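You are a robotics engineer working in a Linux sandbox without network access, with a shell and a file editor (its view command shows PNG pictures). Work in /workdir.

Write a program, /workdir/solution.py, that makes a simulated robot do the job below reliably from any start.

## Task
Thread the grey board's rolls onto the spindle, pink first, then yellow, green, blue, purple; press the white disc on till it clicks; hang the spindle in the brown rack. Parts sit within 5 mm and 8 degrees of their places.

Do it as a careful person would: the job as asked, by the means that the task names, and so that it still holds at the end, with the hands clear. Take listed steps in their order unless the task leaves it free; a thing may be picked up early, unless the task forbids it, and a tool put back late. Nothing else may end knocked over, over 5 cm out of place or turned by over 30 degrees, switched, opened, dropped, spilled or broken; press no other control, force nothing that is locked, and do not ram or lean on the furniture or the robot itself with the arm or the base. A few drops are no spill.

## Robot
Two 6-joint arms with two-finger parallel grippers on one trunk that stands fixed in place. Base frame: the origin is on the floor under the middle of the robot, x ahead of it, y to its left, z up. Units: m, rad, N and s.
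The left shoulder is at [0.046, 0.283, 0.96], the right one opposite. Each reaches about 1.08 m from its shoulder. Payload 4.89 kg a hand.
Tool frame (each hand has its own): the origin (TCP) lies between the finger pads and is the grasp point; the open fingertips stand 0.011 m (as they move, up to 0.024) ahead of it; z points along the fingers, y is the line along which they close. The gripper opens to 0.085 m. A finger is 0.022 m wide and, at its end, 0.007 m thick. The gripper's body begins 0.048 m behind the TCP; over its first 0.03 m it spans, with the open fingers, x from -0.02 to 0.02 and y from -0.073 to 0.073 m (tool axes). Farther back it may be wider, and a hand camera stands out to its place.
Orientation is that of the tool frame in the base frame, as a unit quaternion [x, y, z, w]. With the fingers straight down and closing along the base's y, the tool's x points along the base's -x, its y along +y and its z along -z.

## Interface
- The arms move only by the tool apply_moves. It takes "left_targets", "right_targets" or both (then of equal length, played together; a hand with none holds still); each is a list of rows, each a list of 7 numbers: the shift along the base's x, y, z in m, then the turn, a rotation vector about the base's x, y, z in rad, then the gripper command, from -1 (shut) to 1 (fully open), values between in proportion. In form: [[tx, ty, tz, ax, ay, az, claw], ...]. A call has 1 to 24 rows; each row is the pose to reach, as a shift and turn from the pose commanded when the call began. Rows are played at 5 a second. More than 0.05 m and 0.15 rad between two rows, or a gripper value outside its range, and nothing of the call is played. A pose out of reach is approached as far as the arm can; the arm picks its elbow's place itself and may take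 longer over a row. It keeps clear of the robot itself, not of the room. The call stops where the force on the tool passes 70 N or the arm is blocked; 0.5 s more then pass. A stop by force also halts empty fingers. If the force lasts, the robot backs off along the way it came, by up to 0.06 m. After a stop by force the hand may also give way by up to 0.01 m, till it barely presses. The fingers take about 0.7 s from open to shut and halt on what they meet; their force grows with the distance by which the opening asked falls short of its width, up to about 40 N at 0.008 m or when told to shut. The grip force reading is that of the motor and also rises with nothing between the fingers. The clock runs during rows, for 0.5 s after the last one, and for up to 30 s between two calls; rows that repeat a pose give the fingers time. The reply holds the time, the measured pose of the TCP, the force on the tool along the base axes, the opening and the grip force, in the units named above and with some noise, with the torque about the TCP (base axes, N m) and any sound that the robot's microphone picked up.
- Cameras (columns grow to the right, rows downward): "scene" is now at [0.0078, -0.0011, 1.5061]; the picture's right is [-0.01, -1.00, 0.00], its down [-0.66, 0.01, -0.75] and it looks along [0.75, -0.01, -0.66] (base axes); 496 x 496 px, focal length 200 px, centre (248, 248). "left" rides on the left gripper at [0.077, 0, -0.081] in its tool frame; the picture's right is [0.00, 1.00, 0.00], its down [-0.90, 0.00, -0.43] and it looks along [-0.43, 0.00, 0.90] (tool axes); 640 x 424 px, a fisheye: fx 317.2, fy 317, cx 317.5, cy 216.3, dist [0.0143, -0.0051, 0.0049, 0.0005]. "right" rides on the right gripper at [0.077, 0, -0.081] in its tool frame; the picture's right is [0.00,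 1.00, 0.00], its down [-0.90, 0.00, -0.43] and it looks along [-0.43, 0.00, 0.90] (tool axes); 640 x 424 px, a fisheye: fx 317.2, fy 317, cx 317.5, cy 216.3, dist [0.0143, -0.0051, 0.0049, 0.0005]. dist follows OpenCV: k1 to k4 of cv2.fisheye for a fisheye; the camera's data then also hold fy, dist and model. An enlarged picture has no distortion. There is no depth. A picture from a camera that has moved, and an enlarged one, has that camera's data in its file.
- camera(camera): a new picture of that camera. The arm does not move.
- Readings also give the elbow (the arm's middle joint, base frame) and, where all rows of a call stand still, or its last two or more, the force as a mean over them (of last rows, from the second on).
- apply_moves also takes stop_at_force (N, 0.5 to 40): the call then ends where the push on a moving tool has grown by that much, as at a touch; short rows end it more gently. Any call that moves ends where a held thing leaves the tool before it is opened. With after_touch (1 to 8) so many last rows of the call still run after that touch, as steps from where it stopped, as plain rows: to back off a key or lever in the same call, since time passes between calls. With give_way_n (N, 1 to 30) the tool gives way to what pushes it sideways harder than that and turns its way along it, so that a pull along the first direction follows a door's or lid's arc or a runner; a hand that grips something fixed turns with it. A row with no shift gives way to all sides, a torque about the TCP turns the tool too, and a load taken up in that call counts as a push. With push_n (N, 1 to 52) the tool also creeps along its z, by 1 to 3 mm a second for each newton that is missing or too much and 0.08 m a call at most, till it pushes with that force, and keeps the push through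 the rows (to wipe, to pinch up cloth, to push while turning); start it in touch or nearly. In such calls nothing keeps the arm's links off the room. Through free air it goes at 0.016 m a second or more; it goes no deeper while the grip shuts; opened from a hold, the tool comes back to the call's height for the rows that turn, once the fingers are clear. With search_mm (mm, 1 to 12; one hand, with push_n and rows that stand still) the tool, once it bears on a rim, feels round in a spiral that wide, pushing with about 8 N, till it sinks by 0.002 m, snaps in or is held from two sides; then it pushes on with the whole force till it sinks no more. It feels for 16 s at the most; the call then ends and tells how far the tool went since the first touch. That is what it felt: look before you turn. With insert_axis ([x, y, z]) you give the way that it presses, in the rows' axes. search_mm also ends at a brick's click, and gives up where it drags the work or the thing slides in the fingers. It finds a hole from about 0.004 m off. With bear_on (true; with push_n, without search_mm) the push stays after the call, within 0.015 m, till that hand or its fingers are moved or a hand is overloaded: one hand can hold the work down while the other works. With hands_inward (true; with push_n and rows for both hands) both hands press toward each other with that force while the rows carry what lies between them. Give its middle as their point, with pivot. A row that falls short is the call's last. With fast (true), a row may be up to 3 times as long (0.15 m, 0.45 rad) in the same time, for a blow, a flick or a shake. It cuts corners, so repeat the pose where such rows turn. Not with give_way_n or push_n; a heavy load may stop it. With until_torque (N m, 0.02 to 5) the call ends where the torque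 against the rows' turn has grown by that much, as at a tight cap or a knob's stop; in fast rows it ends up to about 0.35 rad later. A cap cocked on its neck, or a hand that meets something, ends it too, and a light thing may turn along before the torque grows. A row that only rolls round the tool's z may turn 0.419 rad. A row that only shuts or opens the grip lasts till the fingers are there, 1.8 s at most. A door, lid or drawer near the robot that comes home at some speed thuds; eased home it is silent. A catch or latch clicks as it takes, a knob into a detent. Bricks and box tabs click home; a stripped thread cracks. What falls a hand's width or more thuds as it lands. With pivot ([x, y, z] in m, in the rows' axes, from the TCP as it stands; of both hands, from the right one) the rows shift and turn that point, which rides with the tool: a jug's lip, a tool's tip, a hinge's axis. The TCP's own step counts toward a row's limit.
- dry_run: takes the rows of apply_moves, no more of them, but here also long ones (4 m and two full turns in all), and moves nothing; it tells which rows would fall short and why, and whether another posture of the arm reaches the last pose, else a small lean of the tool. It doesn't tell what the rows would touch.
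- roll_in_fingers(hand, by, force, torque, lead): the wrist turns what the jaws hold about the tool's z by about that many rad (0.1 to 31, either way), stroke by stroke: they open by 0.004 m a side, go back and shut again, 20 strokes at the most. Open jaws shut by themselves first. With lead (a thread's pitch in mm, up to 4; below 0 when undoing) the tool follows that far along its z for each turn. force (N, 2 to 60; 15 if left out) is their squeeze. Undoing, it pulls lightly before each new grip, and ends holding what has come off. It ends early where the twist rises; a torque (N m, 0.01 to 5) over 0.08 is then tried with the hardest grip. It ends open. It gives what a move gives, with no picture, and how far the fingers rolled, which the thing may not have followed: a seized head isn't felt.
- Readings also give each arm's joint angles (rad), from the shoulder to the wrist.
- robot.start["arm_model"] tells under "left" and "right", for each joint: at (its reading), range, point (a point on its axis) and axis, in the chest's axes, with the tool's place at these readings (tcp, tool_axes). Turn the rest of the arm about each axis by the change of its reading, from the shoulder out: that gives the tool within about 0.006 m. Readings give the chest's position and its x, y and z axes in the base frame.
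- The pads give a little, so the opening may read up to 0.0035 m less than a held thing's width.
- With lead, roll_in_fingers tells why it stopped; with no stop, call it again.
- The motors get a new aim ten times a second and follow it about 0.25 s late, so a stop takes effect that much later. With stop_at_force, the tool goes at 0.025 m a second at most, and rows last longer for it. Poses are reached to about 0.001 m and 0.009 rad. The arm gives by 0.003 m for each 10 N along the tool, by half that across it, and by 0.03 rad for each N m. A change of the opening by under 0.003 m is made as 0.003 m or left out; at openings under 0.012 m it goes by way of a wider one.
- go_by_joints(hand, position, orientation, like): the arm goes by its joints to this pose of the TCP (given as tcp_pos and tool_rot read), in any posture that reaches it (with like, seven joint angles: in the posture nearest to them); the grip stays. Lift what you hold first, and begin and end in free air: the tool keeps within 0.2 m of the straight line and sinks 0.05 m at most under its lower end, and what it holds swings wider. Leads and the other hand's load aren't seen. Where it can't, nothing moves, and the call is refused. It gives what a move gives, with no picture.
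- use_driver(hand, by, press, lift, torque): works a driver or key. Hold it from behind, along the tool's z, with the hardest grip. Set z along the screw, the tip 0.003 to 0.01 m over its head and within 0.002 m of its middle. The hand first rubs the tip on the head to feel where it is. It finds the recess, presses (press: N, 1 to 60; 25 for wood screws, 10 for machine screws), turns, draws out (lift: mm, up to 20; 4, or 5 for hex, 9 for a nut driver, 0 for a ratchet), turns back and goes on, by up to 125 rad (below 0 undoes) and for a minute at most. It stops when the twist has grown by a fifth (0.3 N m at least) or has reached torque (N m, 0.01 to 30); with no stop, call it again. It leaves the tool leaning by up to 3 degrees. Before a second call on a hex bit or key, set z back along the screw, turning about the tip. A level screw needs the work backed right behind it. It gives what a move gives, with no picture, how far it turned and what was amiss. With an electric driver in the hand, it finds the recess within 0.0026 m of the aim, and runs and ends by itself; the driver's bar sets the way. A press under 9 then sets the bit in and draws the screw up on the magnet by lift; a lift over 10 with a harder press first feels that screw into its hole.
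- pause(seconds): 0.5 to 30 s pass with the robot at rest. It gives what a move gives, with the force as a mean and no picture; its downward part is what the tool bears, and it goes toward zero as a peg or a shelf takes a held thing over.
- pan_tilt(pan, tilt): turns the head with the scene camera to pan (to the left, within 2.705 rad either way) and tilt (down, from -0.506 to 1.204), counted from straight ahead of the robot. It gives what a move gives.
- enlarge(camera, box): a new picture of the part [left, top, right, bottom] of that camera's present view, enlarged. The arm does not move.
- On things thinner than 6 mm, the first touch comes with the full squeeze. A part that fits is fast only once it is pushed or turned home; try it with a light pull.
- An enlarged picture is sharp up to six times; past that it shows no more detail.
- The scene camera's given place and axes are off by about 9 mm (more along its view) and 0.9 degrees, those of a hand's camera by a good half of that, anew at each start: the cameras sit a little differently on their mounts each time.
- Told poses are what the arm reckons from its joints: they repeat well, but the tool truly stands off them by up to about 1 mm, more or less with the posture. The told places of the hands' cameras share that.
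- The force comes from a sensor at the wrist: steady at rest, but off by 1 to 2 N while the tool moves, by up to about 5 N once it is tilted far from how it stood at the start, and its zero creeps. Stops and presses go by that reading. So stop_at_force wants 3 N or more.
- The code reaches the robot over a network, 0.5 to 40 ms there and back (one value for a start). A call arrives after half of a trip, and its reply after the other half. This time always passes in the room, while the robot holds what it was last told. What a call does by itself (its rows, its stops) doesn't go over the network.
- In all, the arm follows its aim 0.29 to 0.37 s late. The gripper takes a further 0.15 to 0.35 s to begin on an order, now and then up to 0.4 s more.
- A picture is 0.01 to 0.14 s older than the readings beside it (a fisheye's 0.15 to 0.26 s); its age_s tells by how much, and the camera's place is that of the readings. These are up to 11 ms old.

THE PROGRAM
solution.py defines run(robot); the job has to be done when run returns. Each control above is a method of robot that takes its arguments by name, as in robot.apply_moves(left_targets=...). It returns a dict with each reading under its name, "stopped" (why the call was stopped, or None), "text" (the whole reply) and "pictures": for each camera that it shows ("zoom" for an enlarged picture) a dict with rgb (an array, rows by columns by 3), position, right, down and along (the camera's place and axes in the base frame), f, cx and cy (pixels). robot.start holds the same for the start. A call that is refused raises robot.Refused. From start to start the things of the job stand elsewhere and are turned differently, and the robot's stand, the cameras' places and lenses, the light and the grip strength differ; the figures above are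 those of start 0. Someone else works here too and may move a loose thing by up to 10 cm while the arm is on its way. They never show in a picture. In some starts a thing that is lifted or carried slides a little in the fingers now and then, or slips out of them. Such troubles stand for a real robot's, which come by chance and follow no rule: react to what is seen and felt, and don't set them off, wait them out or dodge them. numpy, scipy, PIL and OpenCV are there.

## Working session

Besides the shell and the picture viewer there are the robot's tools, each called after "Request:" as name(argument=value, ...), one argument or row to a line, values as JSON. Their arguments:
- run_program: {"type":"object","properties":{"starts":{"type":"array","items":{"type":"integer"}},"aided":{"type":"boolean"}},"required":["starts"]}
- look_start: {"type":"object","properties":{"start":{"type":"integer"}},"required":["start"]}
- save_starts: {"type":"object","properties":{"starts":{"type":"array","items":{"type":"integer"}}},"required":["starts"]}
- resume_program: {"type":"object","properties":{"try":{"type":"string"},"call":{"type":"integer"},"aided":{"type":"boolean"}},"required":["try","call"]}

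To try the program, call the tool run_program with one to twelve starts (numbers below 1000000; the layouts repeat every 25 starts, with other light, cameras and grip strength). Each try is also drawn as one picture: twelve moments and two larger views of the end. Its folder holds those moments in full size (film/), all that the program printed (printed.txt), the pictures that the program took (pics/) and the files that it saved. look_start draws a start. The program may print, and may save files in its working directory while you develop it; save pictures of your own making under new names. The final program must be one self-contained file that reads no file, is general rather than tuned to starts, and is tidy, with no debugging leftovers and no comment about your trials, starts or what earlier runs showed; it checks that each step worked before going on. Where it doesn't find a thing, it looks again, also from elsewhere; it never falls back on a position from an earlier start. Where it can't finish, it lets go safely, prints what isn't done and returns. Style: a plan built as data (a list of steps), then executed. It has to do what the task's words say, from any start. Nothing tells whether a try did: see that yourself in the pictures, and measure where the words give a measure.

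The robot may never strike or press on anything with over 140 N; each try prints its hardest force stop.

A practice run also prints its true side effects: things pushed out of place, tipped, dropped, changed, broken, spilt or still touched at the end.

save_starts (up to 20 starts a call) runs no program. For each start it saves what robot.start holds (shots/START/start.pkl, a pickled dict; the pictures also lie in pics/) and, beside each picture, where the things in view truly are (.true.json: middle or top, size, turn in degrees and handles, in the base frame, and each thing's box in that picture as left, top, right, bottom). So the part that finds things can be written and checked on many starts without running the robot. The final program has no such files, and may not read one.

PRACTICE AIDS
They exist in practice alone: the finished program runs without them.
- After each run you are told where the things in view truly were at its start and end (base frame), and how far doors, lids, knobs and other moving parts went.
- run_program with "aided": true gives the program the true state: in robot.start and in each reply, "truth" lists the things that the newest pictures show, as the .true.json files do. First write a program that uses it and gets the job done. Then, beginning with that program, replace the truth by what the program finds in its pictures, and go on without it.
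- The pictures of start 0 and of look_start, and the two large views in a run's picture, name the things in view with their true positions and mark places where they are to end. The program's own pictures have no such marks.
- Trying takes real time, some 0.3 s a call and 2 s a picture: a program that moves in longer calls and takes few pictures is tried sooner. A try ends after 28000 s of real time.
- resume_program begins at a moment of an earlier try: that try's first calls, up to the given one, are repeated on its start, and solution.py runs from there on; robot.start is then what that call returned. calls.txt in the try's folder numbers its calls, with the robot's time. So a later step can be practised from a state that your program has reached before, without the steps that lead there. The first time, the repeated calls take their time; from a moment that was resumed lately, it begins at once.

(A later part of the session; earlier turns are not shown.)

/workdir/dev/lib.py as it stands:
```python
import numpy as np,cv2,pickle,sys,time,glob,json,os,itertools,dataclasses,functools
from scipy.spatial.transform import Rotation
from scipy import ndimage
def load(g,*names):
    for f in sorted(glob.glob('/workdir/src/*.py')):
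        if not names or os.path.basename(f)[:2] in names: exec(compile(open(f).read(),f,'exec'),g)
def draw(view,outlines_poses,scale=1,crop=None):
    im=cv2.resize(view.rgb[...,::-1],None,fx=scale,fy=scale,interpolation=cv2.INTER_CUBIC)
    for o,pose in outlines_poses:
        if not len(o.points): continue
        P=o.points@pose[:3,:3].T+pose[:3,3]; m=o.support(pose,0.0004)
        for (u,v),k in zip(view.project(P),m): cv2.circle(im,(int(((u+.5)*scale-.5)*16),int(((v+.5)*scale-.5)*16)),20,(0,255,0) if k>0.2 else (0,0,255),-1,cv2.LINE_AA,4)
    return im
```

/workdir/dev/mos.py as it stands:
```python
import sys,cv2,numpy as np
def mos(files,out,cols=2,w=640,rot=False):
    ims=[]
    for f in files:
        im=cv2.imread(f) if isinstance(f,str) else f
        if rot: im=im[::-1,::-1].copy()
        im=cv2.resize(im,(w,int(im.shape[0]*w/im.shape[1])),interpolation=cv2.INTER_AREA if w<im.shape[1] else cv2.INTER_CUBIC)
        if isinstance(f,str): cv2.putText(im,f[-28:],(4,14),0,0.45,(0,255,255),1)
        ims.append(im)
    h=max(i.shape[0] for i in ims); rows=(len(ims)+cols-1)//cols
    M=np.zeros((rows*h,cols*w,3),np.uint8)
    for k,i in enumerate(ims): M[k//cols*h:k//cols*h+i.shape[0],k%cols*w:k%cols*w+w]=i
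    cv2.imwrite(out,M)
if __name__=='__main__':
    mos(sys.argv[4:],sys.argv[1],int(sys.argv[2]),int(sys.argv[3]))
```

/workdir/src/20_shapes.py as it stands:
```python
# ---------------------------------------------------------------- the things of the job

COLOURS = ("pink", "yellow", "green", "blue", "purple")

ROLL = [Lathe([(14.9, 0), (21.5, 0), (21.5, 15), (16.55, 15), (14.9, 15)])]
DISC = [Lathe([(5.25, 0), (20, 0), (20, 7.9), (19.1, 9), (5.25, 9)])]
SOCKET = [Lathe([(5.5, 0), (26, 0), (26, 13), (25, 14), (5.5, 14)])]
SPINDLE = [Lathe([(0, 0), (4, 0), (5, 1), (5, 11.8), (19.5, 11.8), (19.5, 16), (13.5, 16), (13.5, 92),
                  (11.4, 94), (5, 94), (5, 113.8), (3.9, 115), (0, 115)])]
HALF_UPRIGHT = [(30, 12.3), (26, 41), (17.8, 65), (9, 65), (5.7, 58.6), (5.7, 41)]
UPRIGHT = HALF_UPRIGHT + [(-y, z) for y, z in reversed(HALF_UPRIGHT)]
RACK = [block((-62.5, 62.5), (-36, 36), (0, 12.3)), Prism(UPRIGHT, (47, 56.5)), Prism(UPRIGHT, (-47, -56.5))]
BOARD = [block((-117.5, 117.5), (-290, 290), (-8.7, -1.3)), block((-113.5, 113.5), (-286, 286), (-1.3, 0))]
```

Request:
run_program(
  starts=[0,1,3,4,5,6,7,8,9,10,11,12],
  aided=true,
)

```text
start 0: the program ran to its end; ended at 61 s after 37 calls; force stops 0; side effects: none; picture: runs/007_start0/film.png
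truly, at the start (base frame, m): walnut tape rack middle [0.881, -0.114, 0.791], turned 92.0 degrees; wooden spindle middle [1.062, -0.05, 0.766], turned 75.0 degrees; pink washi roll middle [0.816, 0.188, 0.766], turned -2.0 degrees; yellow washi roll middle [0.979, -0.296, 0.765], turned -82.0 degrees; green washi roll middle [0.792, 0.091, 0.766], turned -64.0 degrees; blue washi roll middle [0.748, -0.045, 0.766], turned 141.0 degrees; purple washi roll middle [0.774, -0.128, 0.766], turned -24.0 degrees; end disc middle [0.972, -0.173, 0.762], turned 9.0 degrees; grey craft board middle [0.848, -0.082, 0.761], turned -88.0 degrees
truly, at the end (base frame, m): walnut tape rack middle [0.881, -0.114, 0.791], turned 92.0 degrees; wooden spindle middle [1.062, -0.05, 0.766], turned 75.0 degrees; pink washi roll middle [0.816, 0.188, 0.766], turned -2.0 degrees; yellow washi roll middle [0.979, -0.296, 0.765], turned -82.0 degrees; green washi roll middle [0.792, 0.091, 0.766], turned -64.0 degrees; blue washi roll middle [0.748, -0.045, 0.766], turned 141.0 degrees; purple washi roll middle [0.774, -0.128, 0.766], turned -24.0 degrees; end disc middle [0.972, -0.173, 0.762], turned 9.0 degrees
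truly, parts that move: bead page marker turns from -100 (shut) to 100 (open) degrees: 0.4 at the start, 0.4 to 0.4 on the way, 0.4 at the end; bead page marker turns from -100 (shut) to 100 (open) degrees: 0.4 at the start, 0.4 to 0.4 on the way, 0.4 at the end; squared page turns from 0 (shut) to 180 (open) degrees: 180 at the start, 180 to 180 on the way, 180 at the end; checked page turns from 0 (shut) to 180 (open) degrees: -0 at the start, -0 to -0 on the way, -0 at the end; journal front cover turns from 0 (shut) to 180 (open) degrees: 180 at the start, 180 to 180 on the way, 180 at the end; page marker knot turns from -85 (shut) to 85 (open) degrees: -0 at the start, -0 to -0 on the way, -0 at the end; bead page marker turns from -100 (shut) to 100 (open) degrees: 0.4 at the start, 0.4 to 0.4 on the way, 0.4 at the end
left [-0.4  0.2 -0.1] [ 0. -2. -2.]
right [-0.5  0.   0.1] [-2.  -5.2  0.3]
right [ 0.1 -0.3 -0.1] [-3.   2.7  2.6]
right [ 0.3 -0.4 -0.2] [-0.1  0.8 -0.8]
right [ 0.5 -0.4 -0.1] [-1.5 -1.3  3.2]
right [ 0.1 -0.1 -0.3] [-3.6 -2.7  2.6]
right [ 0.2 -0.4  0.1] [-0.6 -0.   1.8]
right [ 0.1 -0.  -0.1] [-2.3  1.6  0.6]
right [-0.2 -0.  -0.2] [-2.  -0.3  0.6]
right [-0.   0.2 -0.3] [ 1.6 -0.1  2.2]
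right [-0.2 -0.1 -0.2] [ 1.6 -0.1  2.2]
right [ 0.  -0.3 -0.6] [0. 0. 2.]
left [-0.5  0.6  0.2] [-3.4  1.1  4.5]
left [-0.3  0.2  0.4] [ 2.1 -2.7  2.1]
left [-0.3  0.4 -0.1] [2.  0.6 1.1]
left [-0.4 -0.2 -0.1] [-0.2  2.8  2.4]
left [ 0.2  0.6 -0.3] [-1.6  2.3 -2.6]
left [-0.5  0.2 -0.1] [-1.6  2.3 -2.6]
left [-0.1  0.3 -0.4] [-1.6  2.3 -2.6]
left [-0.6  0.  -0.3] [2. 0. 0.]

start 1: the program ran to its end; ended at 60 s after 37 calls; force stops 0; side effects: none; picture: runs/007_start1/film.png
truly, at the start (base frame, m): walnut tape rack middle [0.765, -0.256, 0.791], turned -25.0 degrees; wooden spindle middle [0.889, 0.236, 0.816], turned 71.0 degrees; pink washi roll middle [0.831, 0.017, 0.766], turned 8.0 degrees; yellow washi roll middle [0.906, -0.25, 0.766], turned 4.0 degrees; green washi roll middle [0.796, 0.253, 0.766], turned 137.0 degrees; blue washi roll middle [0.684, -0.028, 0.766], turned 126.0 degrees; purple washi roll middle [0.8, 0.166, 0.766], turned 158.0 degrees; end disc middle [0.885, 0.129, 0.763], turned 125.0 degrees
truly, at the end (base frame, m): walnut tape rack middle [0.765, -0.256, 0.791], turned -25.0 degrees; wooden spindle middle [0.889, 0.236, 0.816], turned 71.0 degrees; pink washi roll middle [0.831, 0.017, 0.766], turned 8.0 degrees; yellow washi roll middle [0.906, -0.25, 0.766], turned 4.0 degrees; green washi roll middle [0.796, 0.253, 0.766], turned 137.0 degrees; blue washi roll middle [0.684, -0.028, 0.766], turned 126.0 degrees; purple washi roll middle [0.8, 0.166, 0.766], turned 158.0 degrees; end disc middle [0.885, 0.129, 0.763], turned 125.0 degrees
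truly, parts that move: bead page marker turns from -100 (shut) to 100 (open) degrees: 0.4 at the start, 0.4 to 0.4 on the way, 0.4 at the end; bead page marker turns from -100 (shut) to 100 (open) degrees: 0.4 at the start, 0.4 to 0.4 on the way, 0.4 at the end; bead page marker turns from -100 (shut) to 100 (open) degrees: 0.4 at the start, 0.4 to 0.4 on the way, 0.4 at the end; squared page turns from 0 (shut) to 180 (open) degrees: 180 at the start, 180 to 180 on the way, 180 at the end
left [-0.1  0.5  0.1] [0. 0. 0.]
right [-0.1 -0.1 -0.4] [-0.3 -1.2 -2. ]
right [ 0.4 -0.4 -0.2] [-4.1  1.   2.5]
right [ 0.1 -0.3 -0.2] [1.4 3.  1.4]
right [ 0.2 -0.3 -0.1] [0.2 2.8 0.4]
right [-0.1  0.1 -0.5] [2.  0.3 2.6]
right [-0.1 -0.4 -0.3] [2.  0.3 2.6]
right [-0.1 -0.4  0.1] [-4.  2. -2.]
left [-0.1  0.1  0.5] [0.  1.1 0. ]
left [0.1 0.4 0.4] [1.8 4.4 0.2]
left [ 0.1  0.4 -0.5] [ 4.5  0.2 -2.6]
left [ 0.1  0.3 -0.3] [-4.1 -1.8 -0.4]
left [ 0.   0.2 -0.2] [-2.3 -1.6 -2.6]
left [-0.5  0.4  0.1] [-2.3 -1.6 -2.6]
left [ 0.3  0.  -0.1] [-2.3 -1.6 -2.6]
left [-0.3  0.5 -0.3] [-2.3 -1.6 -2.6]
left [-0.1  0.2 -0.1] [-2.3 -1.6 -2.6]
left [-0.2  0.3  0. ] [-2.3 -1.6 -2.6]
left [ 0.2  0.  -0.5] [-2.3 -1.6 -2.6]
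left [-0.5 -0.3 -0.5] [0. 0. 0.]

start 3: the program ran to its end; ended at 62 s after 37 calls; force stops 0; side effects: none; picture: runs/007_start3/film.png
truly, at the start (base frame, m): walnut tape rack middle [0.909, -0.186, 0.791], turned 56.0 degrees; wooden spindle middle [0.773, -0.116, 0.787], turned 154.0 degrees; pink washi roll middle [0.698, -0.092, 0.766], turned 80.0 degrees; yellow washi roll middle [0.781, -0.121, 0.766], turned -150.0 degrees; green washi roll middle [0.793, -0.207, 0.766], turned -163.0 degrees; blue washi roll middle [0.894, -0.037, 0.766], turned 74.0 degrees; purple washi roll middle [0.739, 0.144, 0.766], turned 41.0 degrees; end disc middle [0.684, 0.044, 0.762], turned -111.0 degrees
truly, at the end (base frame, m): walnut tape rack middle [0.909, -0.186, 0.791], turned 56.0 degrees; wooden spindle middle [0.773, -0.116, 0.787], turned 154.0 degrees; pink washi roll middle [0.698, -0.092, 0.766], turned 80.0 degrees; yellow washi roll middle [0.781, -0.121, 0.766], turned -150.0 degrees; green washi roll middle [0.793, -0.207, 0.766], turned -163.0 degrees; blue washi roll middle [0.894, -0.037, 0.766], turned 74.0 degrees; purple washi roll middle [0.739, 0.144, 0.766], turned 41.0 degrees; end disc middle [0.684, 0.044, 0.762], turned -111.0 degrees
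truly, parts that move: bead page marker turns from -100 (shut) to 100 (open) degrees: 0.4 at the start, 0.4 to 0.4 on the way, 0.4 at the end; bead page marker turns from -100 (shut) to 100 (open) degrees: 0.4 at the start, 0.4 to 0.4 on the way, 0.4 at the end; bead page marker turns from -100 (shut) to 100 (open) degrees: 0.4 at the start, 0.4 to 0.4 on the way, 0.4 at the end; squared page turns from 0 (shut) to 180 (open) degrees: 180 at the start, 180 to 180 on the way, 180 at the end; journal front cover turns from 0 (shut) to 180 (open) degrees: 180 at the start, 180 to 180 on the way, 180 at the end
left [-0.1  0.4 -0.1] [-2. -2. -2.]
right [-0.5  0.1 -0.4] [0.  1.1 0. ]
right [-0.3  0.3 -0.2] [-0.8 -1.3  2.4]
right [-0.4  0.   0.2] [1.1 5.  1.5]
right [-0.2  0.3  0.2] [ 2.6 -3.1  0.4]
right [-0.1  0.3  0. ] [-1.   5.9  4.9]
right [-0.3  0.7  0.1] [-0.7  3.9 -1.3]
right [-0.3 -0.1  0. ] [-0.7  3.9 -1.3]
right [-0.3  0.6 -0.4] [-0.7  3.9 -1.3]
right [-0.4  0.1 -0.2] [-0.7  3.9 -1.3]
right [-0.2  0.6  0.1] [-0.7  3.9 -1.3]
right [-0.5  0.8 -0.3] [0. 2. 0.]
left [-0.  -0.2 -0.6] [-1.5  3.   4.2]
left [-0.1  0.3 -0.1] [ 2.5 -0.   0.3]
left [ 0.2  0.3 -0.2] [-1.6  1.  -1.4]
left [-0.2  0.5 -0.4] [-2.8 -0.2  4. ]
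left [ 0.2  0.2 -0.5] [-1.6  2.3  1.3]
left [-0.5 -0.1 -0.7] [-1.6  2.3 -0.6]
left [ 0.2  0.  -0.1] [0.  0.  1.3]
left [ 0.  -0.1 -0.4] [-2.  4. -4.]

start 4: the program ran to its end; ended at 62 s after 37 calls; force stops 0; side effects: none; picture: runs/007_start4/film.png
truly, at the start (base frame, m): walnut tape rack middle [0.81, -0.097, 0.791], turned 170.0 degrees; wooden spindle middle [0.918, 0.071, 0.816], turned -89.0 degrees; pink washi roll middle [0.706, -0.059, 0.766], turned 170.0 degrees; yellow washi roll middle [0.846, -0.238, 0.766], turned 139.0 degrees; green washi roll middle [0.806, 0.105, 0.766], turned -6.0 degrees; blue washi roll middle [0.745, -0.208, 0.766], turned 178.0 degrees; purple washi roll middle [0.687, 0.096, 0.766], turned 6.0 degrees; end disc middle [0.923, -0.151, 0.761], turned -41.0 degrees; grey craft board middle [0.799, -0.048, 0.761], turned -91.0 degrees
truly, at the end (base frame, m): walnut tape rack middle [0.81, -0.097, 0.791], turned 170.0 degrees; wooden spindle middle [0.918, 0.071, 0.816], turned -89.0 degrees; pink washi roll middle [0.706, -0.059, 0.766], turned 170.0 degrees; yellow washi roll middle [0.846, -0.238, 0.766], turned 139.0 degrees; green washi roll middle [0.806, 0.105, 0.766], turned -6.0 degrees; blue washi roll middle [0.745, -0.208, 0.766], turned 178.0 degrees; purple washi roll middle [0.687, 0.096, 0.766], turned 6.0 degrees; end disc middle [0.923, -0.151, 0.761], turned -41.0 degrees
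truly, parts that move: bead page marker turns from -100 (shut) to 100 (open) degrees: 0.4 at the start, 0.4 to 0.4 on the way, 0.4 at the end; bead page marker turns from -100 (shut) to 100 (open) degrees: 0.4 at the start, 0.4 to 0.4 on the way, 0.4 at the end; bead page marker turns from -100 (shut) to 100 (open) degrees: 0.4 at the start, 0.4 to 0.4 on the way, 0.4 at the end; squared page turns from 0 (shut) to 180 (open) degrees: 180 at the start, 180 to 180 on the way, 180 at the end
left [-0.3 -0.3  0.5] [0. 0. 0.]
right [ 0.7  0.1 -0.2] [-1.7 -5.2  2.2]
right [-0.   0.2  0.4] [-3.6 -1.6 -0.4]
right [ 0.3 -0.1 -0.2] [-2.3  2.5 -1. ]
right [0.3 0.1 0.1] [ 0.2  2.8 -2.4]
right [ 0.3 -0.1  0.1] [-3.6 -2.7  2.6]
right [-0.2  0.4 -0.5] [-3.9 -0.7  2.6]
right [-0.1  0.2 -0.2] [-3.9 -0.7  2.6]
right [-0.4  0.5 -0.4] [2.  0.3 2.6]
right [-0.2  0.4 -0.4] [2.  0.3 2.6]
right [-0.3  0.2 -0.3] [ 4. -6.  4.]
left [-0.2 -0.1  0.4] [0.  1.1 0. ]
left [0.3 0.1 0.3] [-0.9  5.   1.8]
left [-0.3 -0.   0.4] [4.3 4.3 3.2]
left [-0.6 -0.5 -0.1] [ 0.2 -2.8 -0.4]
left [ 0.1 -0.4  0.3] [ 3.9 -0.7  1.3]
left [ 0.2 -0.5 -0.2] [4.8 2.8 0.3]
left [-0.3 -0.1  0.3] [-2.3 -1.6  1.3]
left [-0.2 -0.1  0.1] [-2.3 -1.6  1.3]
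left [-0.4 -0.8  0.1] [-4.  0.  2.]

start 5: the program ran to its end; ended at 62 s after 37 calls; force stops 0; side effects: none; picture: runs/007_start5/film.png
truly, at the start (base frame, m): walnut tape rack middle [0.862, 0.097, 0.791], turned -70.0 degrees; wooden spindle middle [0.742, -0.055, 0.816], turned -72.0 degrees; pink washi roll middle [0.751, 0.139, 0.766], turned 163.0 degrees; yellow washi roll middle [0.676, -0.186, 0.765], turned 106.0 degrees; green washi roll middle [0.748, -0.123, 0.766], turned 91.0 degrees; blue washi roll middle [0.751, -0.265, 0.766], turned -8.0 degrees; purple washi roll middle [0.905, -0.059, 0.766], turned -177.0 degrees; end disc middle [0.684, 0.01, 0.762], turned -5.0 degrees; grey craft board middle [0.801, -0.132, 0.761], turned -92.0 degrees
truly, at the end (base frame, m): walnut tape rack middle [0.862, 0.097, 0.791], turned -70.0 degrees; wooden spindle middle [0.742, -0.055, 0.816], turned -72.0 degrees; pink washi roll middle [0.751, 0.139, 0.766], turned 163.0 degrees; yellow washi roll middle [0.676, -0.186, 0.765], turned 106.0 degrees; green washi roll middle [0.748, -0.123, 0.766], turned 91.0 degrees; blue washi roll middle [0.751, -0.265, 0.766], turned -8.0 degrees; purple washi roll middle [0.905, -0.059, 0.766], turned -177.0 degrees; end disc middle [0.684, 0.01, 0.762], turned -5.0 degrees
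truly, parts that move: bead page marker turns from -100 (shut) to 100 (open) degrees: 0.4 at the start, 0.4 to 0.4 on the way, 0.4 at the end; bead page marker turns from -100 (shut) to 100 (open) degrees: 0.4 at the start, 0.4 to 0.4 on the way, 0.4 at the end; squared page turns from 0 (shut) to 180 (open) degrees: 180 at the start, 180 to 180 on the way, 180 at the end
left [-0.5 -0.1  0. ] [0. 0. 0.]
right [0.4 0.4 0.4] [-2.   1.1  0.3]
right [ 0.1  0.1 -0.2] [-3.   2.7  2.6]
right [0.  0.3 0. ] [-6.5 -0.   2.3]
right [ 0.1 -0.3  0.2] [-3.1 -2.6 -2.4]
right [ 0.  -0.3  0. ] [-1.6 -2.3  2.6]
right [-0.2  0.5 -0.6] [-2.3  1.6 -3.3]
right [0.2 0.5 0. ] [-2.3  1.6 -3.3]
right [-0.1  0.2 -0.2] [-2.3  1.6 -3.3]
right [ 0.2  0.5 -0.7] [-2.3  1.6 -3.3]
right [-0.4  0.1 -0.4] [-2.3  1.6 -3.3]
right [ 0.3  0.4 -0.2] [-2.  2.  2.]
left [-0.2 -0.1 -0.1] [2.2 1.1 1.7]
left [ 0.3 -0.3  0.1] [ 0.8 -1.3 -2.4]
left [-0.3 -0.3  0.1] [-2.7 -0.8  4.5]
left [-0.3 -0.3  0.4] [4.1 1.8 2.4]
left [-0.5 -0.5 -0.1] [ 2.  -0.3 -0.6]
left [-0.3 -0.1  0.2] [ 2.  -0.3 -0.6]
left [-0.3 -0.3 -0.1] [ 2.  -0.3 -0.6]
left [-0.2 -0.6 -0.4] [2. 0. 2.]

start 6: the program ran to its end; ended at 62 s after 37 calls; force stops 0; side effects: none; picture: runs/007_start6/film.png
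truly, at the start (base frame, m): walnut tape rack middle [0.864, -0.175, 0.791], turned 65.0 degrees; wooden spindle middle [0.738, -0.102, 0.816], turned 50.0 degrees; pink washi roll middle [0.632, 0.061, 0.764], turned 13.0 degrees; yellow washi roll middle [0.723, -0.204, 0.766], turned 175.0 degrees; green washi roll middle [0.853, -0.046, 0.766], turned -18.0 degrees; blue washi roll middle [0.627, -0.403, 0.766], turned -20.0 degrees; purple washi roll middle [0.824, 0.143, 0.766], turned 167.0 degrees; end disc middle [0.641, -0.233, 0.763], turned 76.0 degrees; grey craft board middle [0.753, -0.133, 0.761], turned -91.0 degrees; pen cap middle [0.899, 0.19, 0.756], turned -88.0 degrees; black journal pen middle [0.897, 0.244, 0.755], turned -88.0 degrees
truly, at the end (base frame, m): walnut tape rack middle [0.864, -0.175, 0.791], turned 65.0 degrees; wooden spindle middle [0.738, -0.102, 0.816], turned 50.0 degrees; pink washi roll middle [0.632, 0.061, 0.764], turned 13.0 degrees; yellow washi roll middle [0.723, -0.204, 0.766], turned 175.0 degrees; green washi roll middle [0.853, -0.046, 0.766], turned -18.0 degrees; blue washi roll middle [0.627, -0.403, 0.766], turned -20.0 degrees; purple washi roll middle [0.824, 0.143, 0.766], turned 167.0 degrees; end disc middle [0.641, -0.233, 0.763], turned 76.0 degrees
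truly, parts that move: checked page turns from 0 (shut) to 180 (open) degrees: -0 at the start, -0 to -0 on the way, -0 at the end; tea-stained page turns from 0 (shut) to 180 (open) degrees: -0 at the start, -0 to -0 on the way, -0 at the end; bead page marker turns from -100 (shut) to 100 (open) degrees: 0.4 at the start, 0.4 to 0.4 on the way, 0.4 at the end; bead page marker turns from -100 (shut) to 100 (open) degrees: 0.4 at the start, 0.4 to 0.4 on the way, 0.4 at the end; squared page turns from 0 (shut) to 180 (open) degrees: 180 at the start, 180 to 180 on the way, 180 at the end; journal front cover turns from 0 (shut) to 180 (open) degrees: 180 at the start, 180 to 180 on the way, 180 at the end
left [ 0.1 -0.1  0. ] [0. 0. 0.]
right [-0.2  0.   0. ] [ 2.  -1.2 -0.3]
right [-0.1  0.1  0.2] [ 0.7 -2.2 -2.1]
right [0.2 0.1 0.2] [-4.   0.3 -1.3]
right [-0.5  0.  -0.1] [-1.8 -4.1  0.4]
right [-0.1  0.4 -0.1] [-2.  -0.3  0.6]
right [ 0.  -0.1  0. ] [-2.  -0.3  0.6]
right [ 0.1  0.6 -0.2] [-2.  -0.3  0.6]
right [-0.5  0.1 -0.1] [-2.  -0.3  0.6]
right [ 0.   0.3 -0.3] [-2.  -0.3  0.6]
right [0.  0.7 0.1] [-2.  -0.3  0.6]
right [-0.7 -0.  -0.2] [-2.  -0.3  0.6]
right [ 0.1  0.  -0.1] [4. 2. 2.]
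left [ 0.1 -0.2  0.6] [ 4.   1.1 -0.5]
left [-0.  -0.3  0. ] [-1.5  2.  -2.5]
left [ 0.4 -0.   0.2] [-0.7 -3.1  2.8]
left [-0.4 -0.1  0.2] [-4.1 -1.8 -0.4]
left [0.2 0.  0.1] [ 0.   0.  -0.6]
left [ 0.3 -0.1 -0.2] [ 0.   0.  -0.6]
left [ 0.2 -0.3  0. ] [-2. -6.  0.]

start 7: the program ran to its end; ended at 62 s after 37 calls; force stops 0; side effects: none; picture: runs/007_start7/film.png
truly, at the start (base frame, m): walnut tape rack middle [0.929, -0.325, 0.79], turned 110.0 degrees; wooden spindle middle [0.739, -0.145, 0.816], turned -78.0 degrees; pink washi roll middle [0.693, 0.095, 0.766], turned -54.0 degrees; yellow washi roll middle [0.752, -0.217, 0.766], turned -7.0 degrees; green washi roll middle [0.917, 0.033, 0.764], turned -178.0 degrees; blue washi roll middle [0.818, -0.172, 0.766], turned -161.0 degrees; purple washi roll middle [0.715, -0.059, 0.766], turned -125.0 degrees; grey craft board middle [0.795, -0.14, 0.761], turned -88.0 degrees
truly, at the end (base frame, m): walnut tape rack middle [0.929, -0.325, 0.79], turned 110.0 degrees; wooden spindle middle [0.739, -0.145, 0.816], turned -78.0 degrees; pink washi roll middle [0.693, 0.095, 0.766], turned -54.0 degrees; yellow washi roll middle [0.752, -0.217, 0.766], turned -7.0 degrees; green washi roll middle [0.917, 0.033, 0.764], turned -178.0 degrees; blue washi roll middle [0.818, -0.172, 0.766], turned -161.0 degrees; purple washi roll middle [0.715, -0.059, 0.766], turned -125.0 degrees; end disc middle [0.895, -0.112, 0.763], turned -175.0 degrees
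truly, parts that move: bead page marker turns from -100 (shut) to 100 (open) degrees: 0.4 at the start, 0.4 to 0.4 on the way, 0.4 at the end; bead page marker turns from -100 (shut) to 100 (open) degrees: 0.4 at the start, 0.4 to 0.4 on the way, 0.4 at the end; bead page marker turns from -100 (shut) to 100 (open) degrees: 0.4 at the start, 0.4 to 0.4 on the way, 0.4 at the end; squared page turns from 0 (shut) to 180 (open) degrees: 180 at the start, 180 to 180 on the way, 180 at the end; journal front cover turns from 0 (shut) to 180 (open) degrees: 180 at the start, 180 to 180 on the way, 180 at the end
left [0.  0.1 0.3] [0. 0. 0.]
right [ 0.4  0.  -0.3] [-0.5  1.1 -4. ]
right [-0.3  0.4 -0.2] [4.3 2.4 4.1]
right [-0.2 -0.2 -0.3] [-2.6  2.5  0.9]
right [-0.   0.4  0.3] [ 2.6 -3.1 -4. ]
right [0.3 0.1 0.2] [-3.9 -0.7  0.6]
right [ 0.  -0.3  0.1] [-3.9 -0.7  2.6]
right [-0.4  0.2 -0.1] [-4.3  1.3  0.6]
right [-0.1  0.3 -0.7] [-0.3  2.   0.6]
right [ 0.3  0.2 -0.4] [-0.3  2.   0.6]
right [-0.1 -0.2 -0.1] [-0.3  2.   0.6]
right [-0.4  0.4 -0.4] [-0.3  2.   2.6]
right [-0.1  0.6 -0.5] [ 2. -2.  2.]
left [ 0.1  0.  -0.4] [ 2.5 -1.2  3.7]
left [ 0.3 -0.  -0.4] [-1.5  2.  -2.5]
left [0.3 0.3 0. ] [2.3 2.5 1. ]
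left [ 0.2  0.4 -0.5] [-0.5  5.6 -0.4]
left [ 0.1 -0.1 -0.4] [ 3.2  3.1 -3.8]
left [-0.1 -0.5 -0.6] [ 0.3  2.  -0.6]
left [-0.4 -0.3 -0.1] [2. 0. 0.]

start 8: the program ran to its end; ended at 62 s after 37 calls; force stops 0; side effects: none; picture: runs/007_start8/film.png
truly, at the start (base frame, m): walnut tape rack middle [0.845, -0.115, 0.791], turned -90.0 degrees; wooden spindle middle [0.846, 0.203, 0.816], turned -97.0 degrees; pink washi roll middle [0.675, 0.044, 0.764], turned -65.0 degrees; yellow washi roll middle [0.896, -0.286, 0.766], turned 65.0 degrees; green washi roll middle [0.761, 0.085, 0.766], turned -118.0 degrees; blue washi roll middle [0.675, -0.172, 0.764], turned 156.0 degrees; purple washi roll middle [0.738, -0.07, 0.766], turned -95.0 degrees; end disc middle [0.927, -0.045, 0.76], turned 116.0 degrees
truly, at the end (base frame, m): walnut tape rack middle [0.845, -0.115, 0.791], turned -90.0 degrees; wooden spindle middle [0.846, 0.203, 0.816], turned -97.0 degrees; pink washi roll middle [0.675, 0.044, 0.764], turned -65.0 degrees; yellow washi roll middle [0.896, -0.286, 0.766], turned 65.0 degrees; green washi roll middle [0.761, 0.085, 0.766], turned -118.0 degrees; blue washi roll middle [0.675, -0.172, 0.764], turned 156.0 degrees; purple washi roll middle [0.738, -0.07, 0.766], turned -95.0 degrees; end disc middle [0.927, -0.045, 0.76], turned 116.0 degrees
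truly, parts that move: bead page marker turns from -100 (shut) to 100 (open) degrees: 0.4 at the start, 0.4 to 0.4 on the way, 0.4 at the end; bead page marker turns from -100 (shut) to 100 (open) degrees: 0.4 at the start, 0.4 to 0.4 on the way, 0.4 at the end; squared page turns from 0 (shut) to 180 (open) degrees: 180 at the start, 180 to 180 on the way, 180 at the end
left [-0.3  0.2  0.3] [ 0. -2. -2.]
right [-0.3  0.2 -0.7] [4.2 1.1 1.5]
right [ 0.5  0.4 -0.3] [ 0.8 -2.4  2.3]
right [-0.1  0.3  0.4] [ 3.6 -0.7  3.6]
right [-0.   0.   0.2] [ 2.8 -0.2  3.2]
right [-0.1 -0.3 -0. ] [ 0.1 -4.4  3.9]
right [-0.2  0.2 -0.3] [0.  0.  0.6]
right [ 0.  -0.1  0.5] [0.  0.  0.6]
right [-0.2  0.3  0.2] [0.  0.  0.6]
right [-0.3 -0.1 -0.2] [0.  0.  0.6]
right [-0.5  0.5 -0.1] [-4.  2.  4.]
left [-0.4  0.2 -0.5] [ 4.5 -1.2  3.4]
left [0.1 0.5 0.1] [-0.3  0.5  0.4]
left [0.3 0.7 0. ] [0.6 4.8 0.7]
left [-0.2  0.4 -0. ] [-1.3 -1.5  2.4]
left [ 0.1 -0.3 -0.3] [-2.   0.3  3.3]
left [-0.5  0.1 -0.4] [-2.   0.3  3.3]
left [-0.3  0.5 -0.1] [-2.   0.3  3.3]
left [ 0.5  0.5 -0.2] [0.  0.  3.3]
left [ 0.3 -0.1 -0.5] [ 6.  2. -2.]

start 9: the program ran to its end; ended at 58 s after 37 calls; force stops 0; side effects: none; picture: runs/007_start9/film.png
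truly, at the start (base frame, m): walnut tape rack middle [0.897, -0.093, 0.791], turned 68.0 degrees; wooden spindle middle [0.769, 0.231, 0.816], turned 24.0 degrees; pink washi roll middle [0.683, 0.239, 0.766], turned 140.0 degrees; yellow washi roll middle [0.689, -0.214, 0.766], turned -124.0 degrees; green washi roll middle [0.915, 0.226, 0.766], turned 70.0 degrees; blue washi roll middle [0.702, -0.294, 0.766], turned -67.0 degrees; purple washi roll middle [0.766, -0.163, 0.766], turned -41.0 degrees; end disc middle [0.75, -0.007, 0.763], turned 144.0 degrees; pen cap middle [0.949, 0.29, 0.756], turned -88.0 degrees; black journal pen middle [0.947, 0.344, 0.755], turned -88.0 degrees; grey craft board middle [0.801, -0.009, 0.761], turned -91.0 degrees; meadow sticker photo middle [1.016, 0.373, 0.751], turned -90.0 degrees
truly, at the end (base frame, m): walnut tape rack middle [0.897, -0.093, 0.791], turned 68.0 degrees; wooden spindle middle [0.769, 0.231, 0.816], turned 24.0 degrees; pink washi roll middle [0.683, 0.239, 0.766], turned 140.0 degrees; yellow washi roll middle [0.689, -0.214, 0.766], turned -124.0 degrees; green washi roll middle [0.915, 0.226, 0.766], turned 70.0 degrees; blue washi roll middle [0.702, -0.294, 0.766], turned -67.0 degrees; purple washi roll middle [0.766, -0.163, 0.766], turned -41.0 degrees; end disc middle [0.75, -0.007, 0.763], turned 144.0 degrees
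truly, parts that move: bead page marker turns from -100 (shut) to 100 (open) degrees: 0.4 at the start, 0.4 to 0.4 on the way, 0.4 at the end; bead page marker turns from -100 (shut) to 100 (open) degrees: 0.4 at the start, 0.4 to 0.4 on the way, 0.4 at the end; bead page marker turns from -100 (shut) to 100 (open) degrees: 0.4 at the start, 0.4 to 0.4 on the way, 0.4 at the end; checked page turns from 0 (shut) to 180 (open) degrees: -0 at the start, -0 to -0 on the way, -0 at the end; squared page turns from 0 (shut) to 180 (open) degrees: 180 at the start, 180 to 180 on the way, 180 at the end
left [-0.5 -0.4  0.3] [0. 0. 0.]
right [-0.1  0.1 -0.2] [ 0.  -1.2  0. ]
right [-0.2  0.2 -0.2] [0.3 0.4 2.4]
right [ 0.1 -0.1 -0.2] [ 1.6  3.  -0.5]
right [-0.3  0.1 -0. ] [ 1.3 -1.5 -4. ]
right [ 0.   0.5 -0.1] [-0.7  3.9  2.9]
right [ 0.2  0.2 -0.4] [-0.7  3.9  2.9]
right [0.1 0.4 0. ] [-0.7  3.9  2.9]
right [ 0.   0.3 -0.4] [-0.7  3.9  2.9]
right [-0.3  1.  -0.6] [-2.  0.  2.]
left [-0.4  0.3 -0.4] [-1.7  3.   2.2]
left [-0.2  0.1  0.6] [-1.5  2.  -2.5]
left [-0.4 -0.2 -0.3] [-2.4 -2.9  0.6]
left [-0.3  0.3 -0.1] [-1.5  1.3  4. ]
left [-0.2 -0.2  0.3] [-2.3 -1.6  1.3]
left [ 0.1  0.3 -0.3] [-2.3 -1.6  1.3]
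left [-0.1  0.2  0.1] [-2.3 -1.6  1.3]
left [-0.4  0.3 -0.3] [-2.3 -1.6  1.3]
left [-0.3 -0.4  0.3] [-2.3 -1.6  1.3]
left [-0.1 -0.4  0. ] [-2.  2.  0.]

start 10: the program ran to its end; ended at 61 s after 37 calls; force stops 0; side effects: none; picture: runs/007_start10/film.png
truly, at the start (base frame, m): walnut tape rack middle [0.847, -0.31, 0.791], turned -107.0 degrees; wooden spindle middle [0.657, -0.427, 0.816], turned -149.0 degrees; pink washi roll middle [0.646, -0.06, 0.766], turned -48.0 degrees; yellow washi roll middle [0.778, -0.458, 0.766], turned 88.0 degrees; green washi roll middle [0.848, 0.014, 0.766], turned -177.0 degrees; blue washi roll middle [0.652, -0.237, 0.766], turned -114.0 degrees; purple washi roll middle [0.785, 0.031, 0.766], turned -2.0 degrees; end disc middle [0.749, -0.263, 0.763], turned -16.0 degrees; grey craft board middle [0.745, -0.202, 0.761], turned -91.0 degrees
truly, at the end (base frame, m): walnut tape rack middle [0.847, -0.31, 0.791], turned -107.0 degrees; wooden spindle middle [0.657, -0.427, 0.816], turned -149.0 degrees; pink washi roll middle [0.646, -0.06, 0.766], turned -48.0 degrees; yellow washi roll middle [0.778, -0.458, 0.766], turned 88.0 degrees; green washi roll middle [0.848, 0.014, 0.766], turned -177.0 degrees; blue washi roll middle [0.652, -0.237, 0.766], turned -114.0 degrees; purple washi roll middle [0.785, 0.031, 0.766], turned -2.0 degrees; end disc middle [0.749, -0.263, 0.763], turned -16.0 degrees; grey craft board middle [0.745, -0.202, 0.761], turned -91.0 degrees
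truly, parts that move: squared page turns from 0 (shut) to 180 (open) degrees: 180 at the start, 180 to 180 on the way, 180 at the end; journal front cover turns from 0 (shut) to 180 (open) degrees: 180 at the start, 180 to 180 on the way, 180 at the end; bead page marker turns from -100 (shut) to 100 (open) degrees: 0.4 at the start, 0.4 to 0.4 on the way, 0.4 at the end; bead page marker turns from -100 (shut) to 100 (open) degrees: 0.4 at the start, 0.4 to 0.4 on the way, 0.4 at the end; bead page marker turns from -100 (shut) to 100 (open) degrees: 0.4 at the start, 0.4 to 0.4 on the way, 0.4 at the end
left [0.  0.4 0.1] [0. 0. 0.]
right [ 0.4  0.2 -0.1] [-2.2  3.  -1.7]
right [-0.  -0.1 -0.3] [-4.8 -3.2 -3.2]
right [0.1 0.1 0.2] [-2.  -1.4  0.9]
right [-0.2  0.1  0.1] [ 4.3  1.  -2.4]
right [-0.2  0.3 -0.6] [ 0.7 -3.9  2.6]
right [ 0.1 -0.2 -0.6] [ 0.7 -3.9  2.6]
right [-0.3 -0.  -0.2] [ 0.7 -3.9  2.6]
right [ 0.  -0.  -0.6] [ 0.7 -3.9  2.6]
right [-0.4 -0.1 -0.6] [ 0.   0.  -3.3]
right [ 0.1 -0.  -0.1] [ 0.   0.  -3.3]
right [-0.1  0.3 -0.8] [ 0.   0.  -3.3]
right [ 0.2  0.2 -0.6] [ 2.  0. -4.]
left [-0.1  0.4  0. ] [-2.   1.1  0.3]
left [0.1 0.7 0.4] [-3.8  5.3 -2.6]
left [0.  0.3 0.2] [-1.9  1.1  0.6]
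left [-0.3 -0.  -0.3] [1.3 1.5 2.4]
left [0.2 0.1 0.6] [-1.3  4.3 -0.6]
left [-0.4  0.  -0.2] [-1.3  4.3 -2.6]
left [ 0.   0.1 -0.5] [-2.  2.  2.]

start 11: the program ran to its end; ended at 60 s after 37 calls; force stops 0; side effects: none; picture: runs/007_start11/film.png
truly, at the start (base frame, m): walnut tape rack middle [0.859, 0.157, 0.791], turned -72.0 degrees; wooden spindle middle [0.757, -0.024, 0.816], turned -158.0 degrees; pink washi roll middle [0.793, 0.041, 0.766], turned -88.0 degrees; yellow washi roll middle [0.766, -0.242, 0.766], turned 144.0 degrees; green washi roll middle [0.625, 0.268, 0.765], turned -95.0 degrees; blue washi roll middle [0.701, -0.127, 0.766], turned -45.0 degrees; purple washi roll middle [0.62, -0.01, 0.764], turned 120.0 degrees; end disc middle [0.763, 0.148, 0.763], turned -30.0 degrees; grey craft board middle [0.749, 0.028, 0.761], turned -90.0 degrees
truly, at the end (base frame, m): walnut tape rack middle [0.859, 0.157, 0.791], turned -72.0 degrees; wooden spindle middle [0.757, -0.024, 0.816], turned -158.0 degrees; pink washi roll middle [0.793, 0.041, 0.766], turned -88.0 degrees; yellow washi roll middle [0.766, -0.242, 0.766], turned 144.0 degrees; green washi roll middle [0.625, 0.268, 0.765], turned -95.0 degrees; blue washi roll middle [0.701, -0.127, 0.766], turned -45.0 degrees; purple washi roll middle [0.62, -0.01, 0.764], turned 120.0 degrees; end disc middle [0.763, 0.148, 0.763], turned -30.0 degrees
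truly, parts that move: bead page marker turns from -100 (shut) to 100 (open) degrees: 0.4 at the start, 0.4 to 0.4 on the way, 0.4 at the end; bead page marker turns from -100 (shut) to 100 (open) degrees: 0.4 at the start, 0.4 to 0.4 on the way, 0.4 at the end; bead page marker turns from -100 (shut) to 100 (open) degrees: 0.4 at the start, 0.4 to 0.4 on the way, 0.4 at the end; squared page turns from 0 (shut) to 180 (open) degrees: 180 at the start, 180 to 180 on the way, 180 at the end; journal front cover turns from 0 (shut) to 180 (open) degrees: 180 at the start, 180 to 180 on the way, 180 at the end
left [0.2 0.2 0.1] [0. 2. 0.]
right [0.1 0.1 0.1] [ 2.5 -0.9  3.7]
right [ 0.5  0.  -0.1] [0.3 0.4 2.4]
right [ 0.3  0.3 -0.3] [-4.  -1.7  0.6]
right [0.1 0.3 0.2] [-2.8  0.2  1.7]
right [ 0.6 -0.1  0. ] [-3.6 -2.7  0.6]
right [-0.2  0.3 -0.2] [-1.6 -2.3  0.6]
right [0.2 0.4 0. ] [2. 0. 0.]
left [-0.   0.   0.2] [ 0.3 -5.2  2. ]
left [-0.   0.1  0.1] [ 1.3  1.5 -2.5]
left [-0.3 -0.1 -0.4] [-0.2 -1.1  0.8]
left [-0.6  0.3 -0.2] [-2.6 -3.1 -0.4]
left [ 0.2 -0.4  0. ] [ 1.3 -4.3 -2.6]
left [-0.1  0.1 -0.4] [ 0.3  2.  -0.6]
left [-0.1 -0.1 -0.2] [ 0.3  2.  -0.6]
left [-0.5  0.  -0.3] [ 0.3  2.  -0.6]
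left [ 0.4  0.1 -0.1] [ 0.3  2.  -0.6]
left [-0.2  0.2 -0.3] [ 0.3  2.  -0.6]
left [-0.4 -0.2 -0.2] [ 0.3  2.  -0.6]
left [-0.1  0.1 -0.7] [ 0.  2. -4.]

start 12: the program ran to its end; ended at 61 s after 37 calls; force stops 0; side effects: none; picture: runs/007_start12/film.png
truly, at the start (base frame, m): walnut tape rack middle [0.848, -0.147, 0.791], turned 47.0 degrees; wooden spindle middle [0.651, -0.051, 0.816], turned 0.0 degrees; pink washi roll middle [0.692, 0.209, 0.766], turned 114.0 degrees; yellow washi roll middle [0.865, -0.266, 0.766], turned -161.0 degrees; green washi roll middle [0.69, -0.199, 0.766], turned -171.0 degrees; blue washi roll middle [0.782, -0.263, 0.766], turned -18.0 degrees; purple washi roll middle [0.868, 0.141, 0.764], turned 81.0 degrees; end disc middle [0.851, 0.016, 0.763], turned 65.0 degrees; double-sided tape roll middle [0.938, -0.438, 0.754], turned 177.0 degrees; wide script tape roll middle [0.975, -0.351, 0.77], turned -121.0 degrees; grey craft board middle [0.744, -0.077, 0.761], turned -89.0 degrees; small kraft tape roll middle [1.01, -0.324, 0.756], turned -168.0 degrees; playground photo middle [1.011, -0.408, 0.751], its own corners [[0.949, -0.381, 0.751], [0.963, -0.456, 0.751], [1.073, -0.435, 0.751], [1.059, -0.36, 0.751]], 100% lying open; botanical book page middle [1.008, -0.428, 0.75], its own corners [[0.92, -0.391, 0.75], [0.955, -0.508, 0.75], [1.097, -0.466, 0.75], [1.062, -0.348, 0.75]], 100% lying open
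truly, at the end (base frame, m): walnut tape rack middle [0.848, -0.147, 0.791], turned 47.0 degrees; wooden spindle middle [0.651, -0.051, 0.816], turned 0.0 degrees; pink washi roll middle [0.692, 0.209, 0.766], turned 114.0 degrees; yellow washi roll middle [0.865, -0.266, 0.766], turned -161.0 degrees; green washi roll middle [0.69, -0.199, 0.766], turned -171.0 degrees; blue washi roll middle [0.782, -0.263, 0.766], turned -18.0 degrees; purple washi roll middle [0.868, 0.141, 0.764], turned 81.0 degrees; end disc middle [0.851, 0.016, 0.763], turned 65.0 degrees
truly, parts that move: bead page marker turns from -100 (shut) to 100 (open) degrees: 0.4 at the start, 0.4 to 0.4 on the way, 0.4 at the end; bead page marker turns from -100 (shut) to 100 (open) degrees: 0.4 at the start, 0.4 to 0.4 on the way, 0.4 at the end
left [-0.2  0.2 -0.2] [0. 0. 0.]
right [-0.4  0.2  0.1] [ 1.5 -5.2 -4.2]
right [-0.2 -0.2  0.6] [ 4.7 -0.3  2.3]
right [ 0.   0.2 -0.1] [-4.8  2.2  2.6]
right [-0.2  0.5  0.3] [ 2.8 -0.2 -4. ]
right [0.3 0.1 0.2] [5.9 1.  0.6]
right [ 0.1  0.2 -0.2] [5.9 1.  0.6]
right [ 0.   0.5 -0.6] [5.9 1.  0.6]
right [ 0.4 -0.   0. ] [5.9 1.  0.6]
right [ 0.   0.1 -0.1] [5.9 1.  0.6]
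right [-0.2  0.1 -0.6] [-2.  0.  2.]
left [-0.1 -0.3  0.3] [-2.  -1.2  0.3]
left [-0.1 -0.1  0.6] [-0.8 -2.4 -2.3]
left [-0.2 -0.   0. ] [2.  0.6 1.1]
left [-0.2 -0.   0.2] [-2.8 -0.2 -0.4]
left [-0.6 -0.5  0.1] [-0.7 -3.9 -4.9]
left [-0.5 -0.5 -0.4] [-0.7 -3.9 -4.9]
left [ 0.1 -0.4  0.1] [-0.7 -3.9 -4.9]
left [ 0.  -0.1 -0.5] [-0.7 -3.9 -4.9]
left [ 0.1 -0.2  0. ] [ 4.  2. -6.]
```

```bash
cd /workdir
cd dev; python3 - <<'E'
from lib import *
from mos import mos
ims=[]
for s in (0,6,3):
    L,T=pickle.load(open(f'/workdir/runs/007_start{s}/log.pkl','rb'))
    ims+=[l['pic']['rgb'][...,::-1].copy() for l in L if l['tag']=='survey'][:(8 if s==0 else 4)]
mos(ims,'/workdir/pics/a.png',4,420)
E
```

```text
(no output)
```

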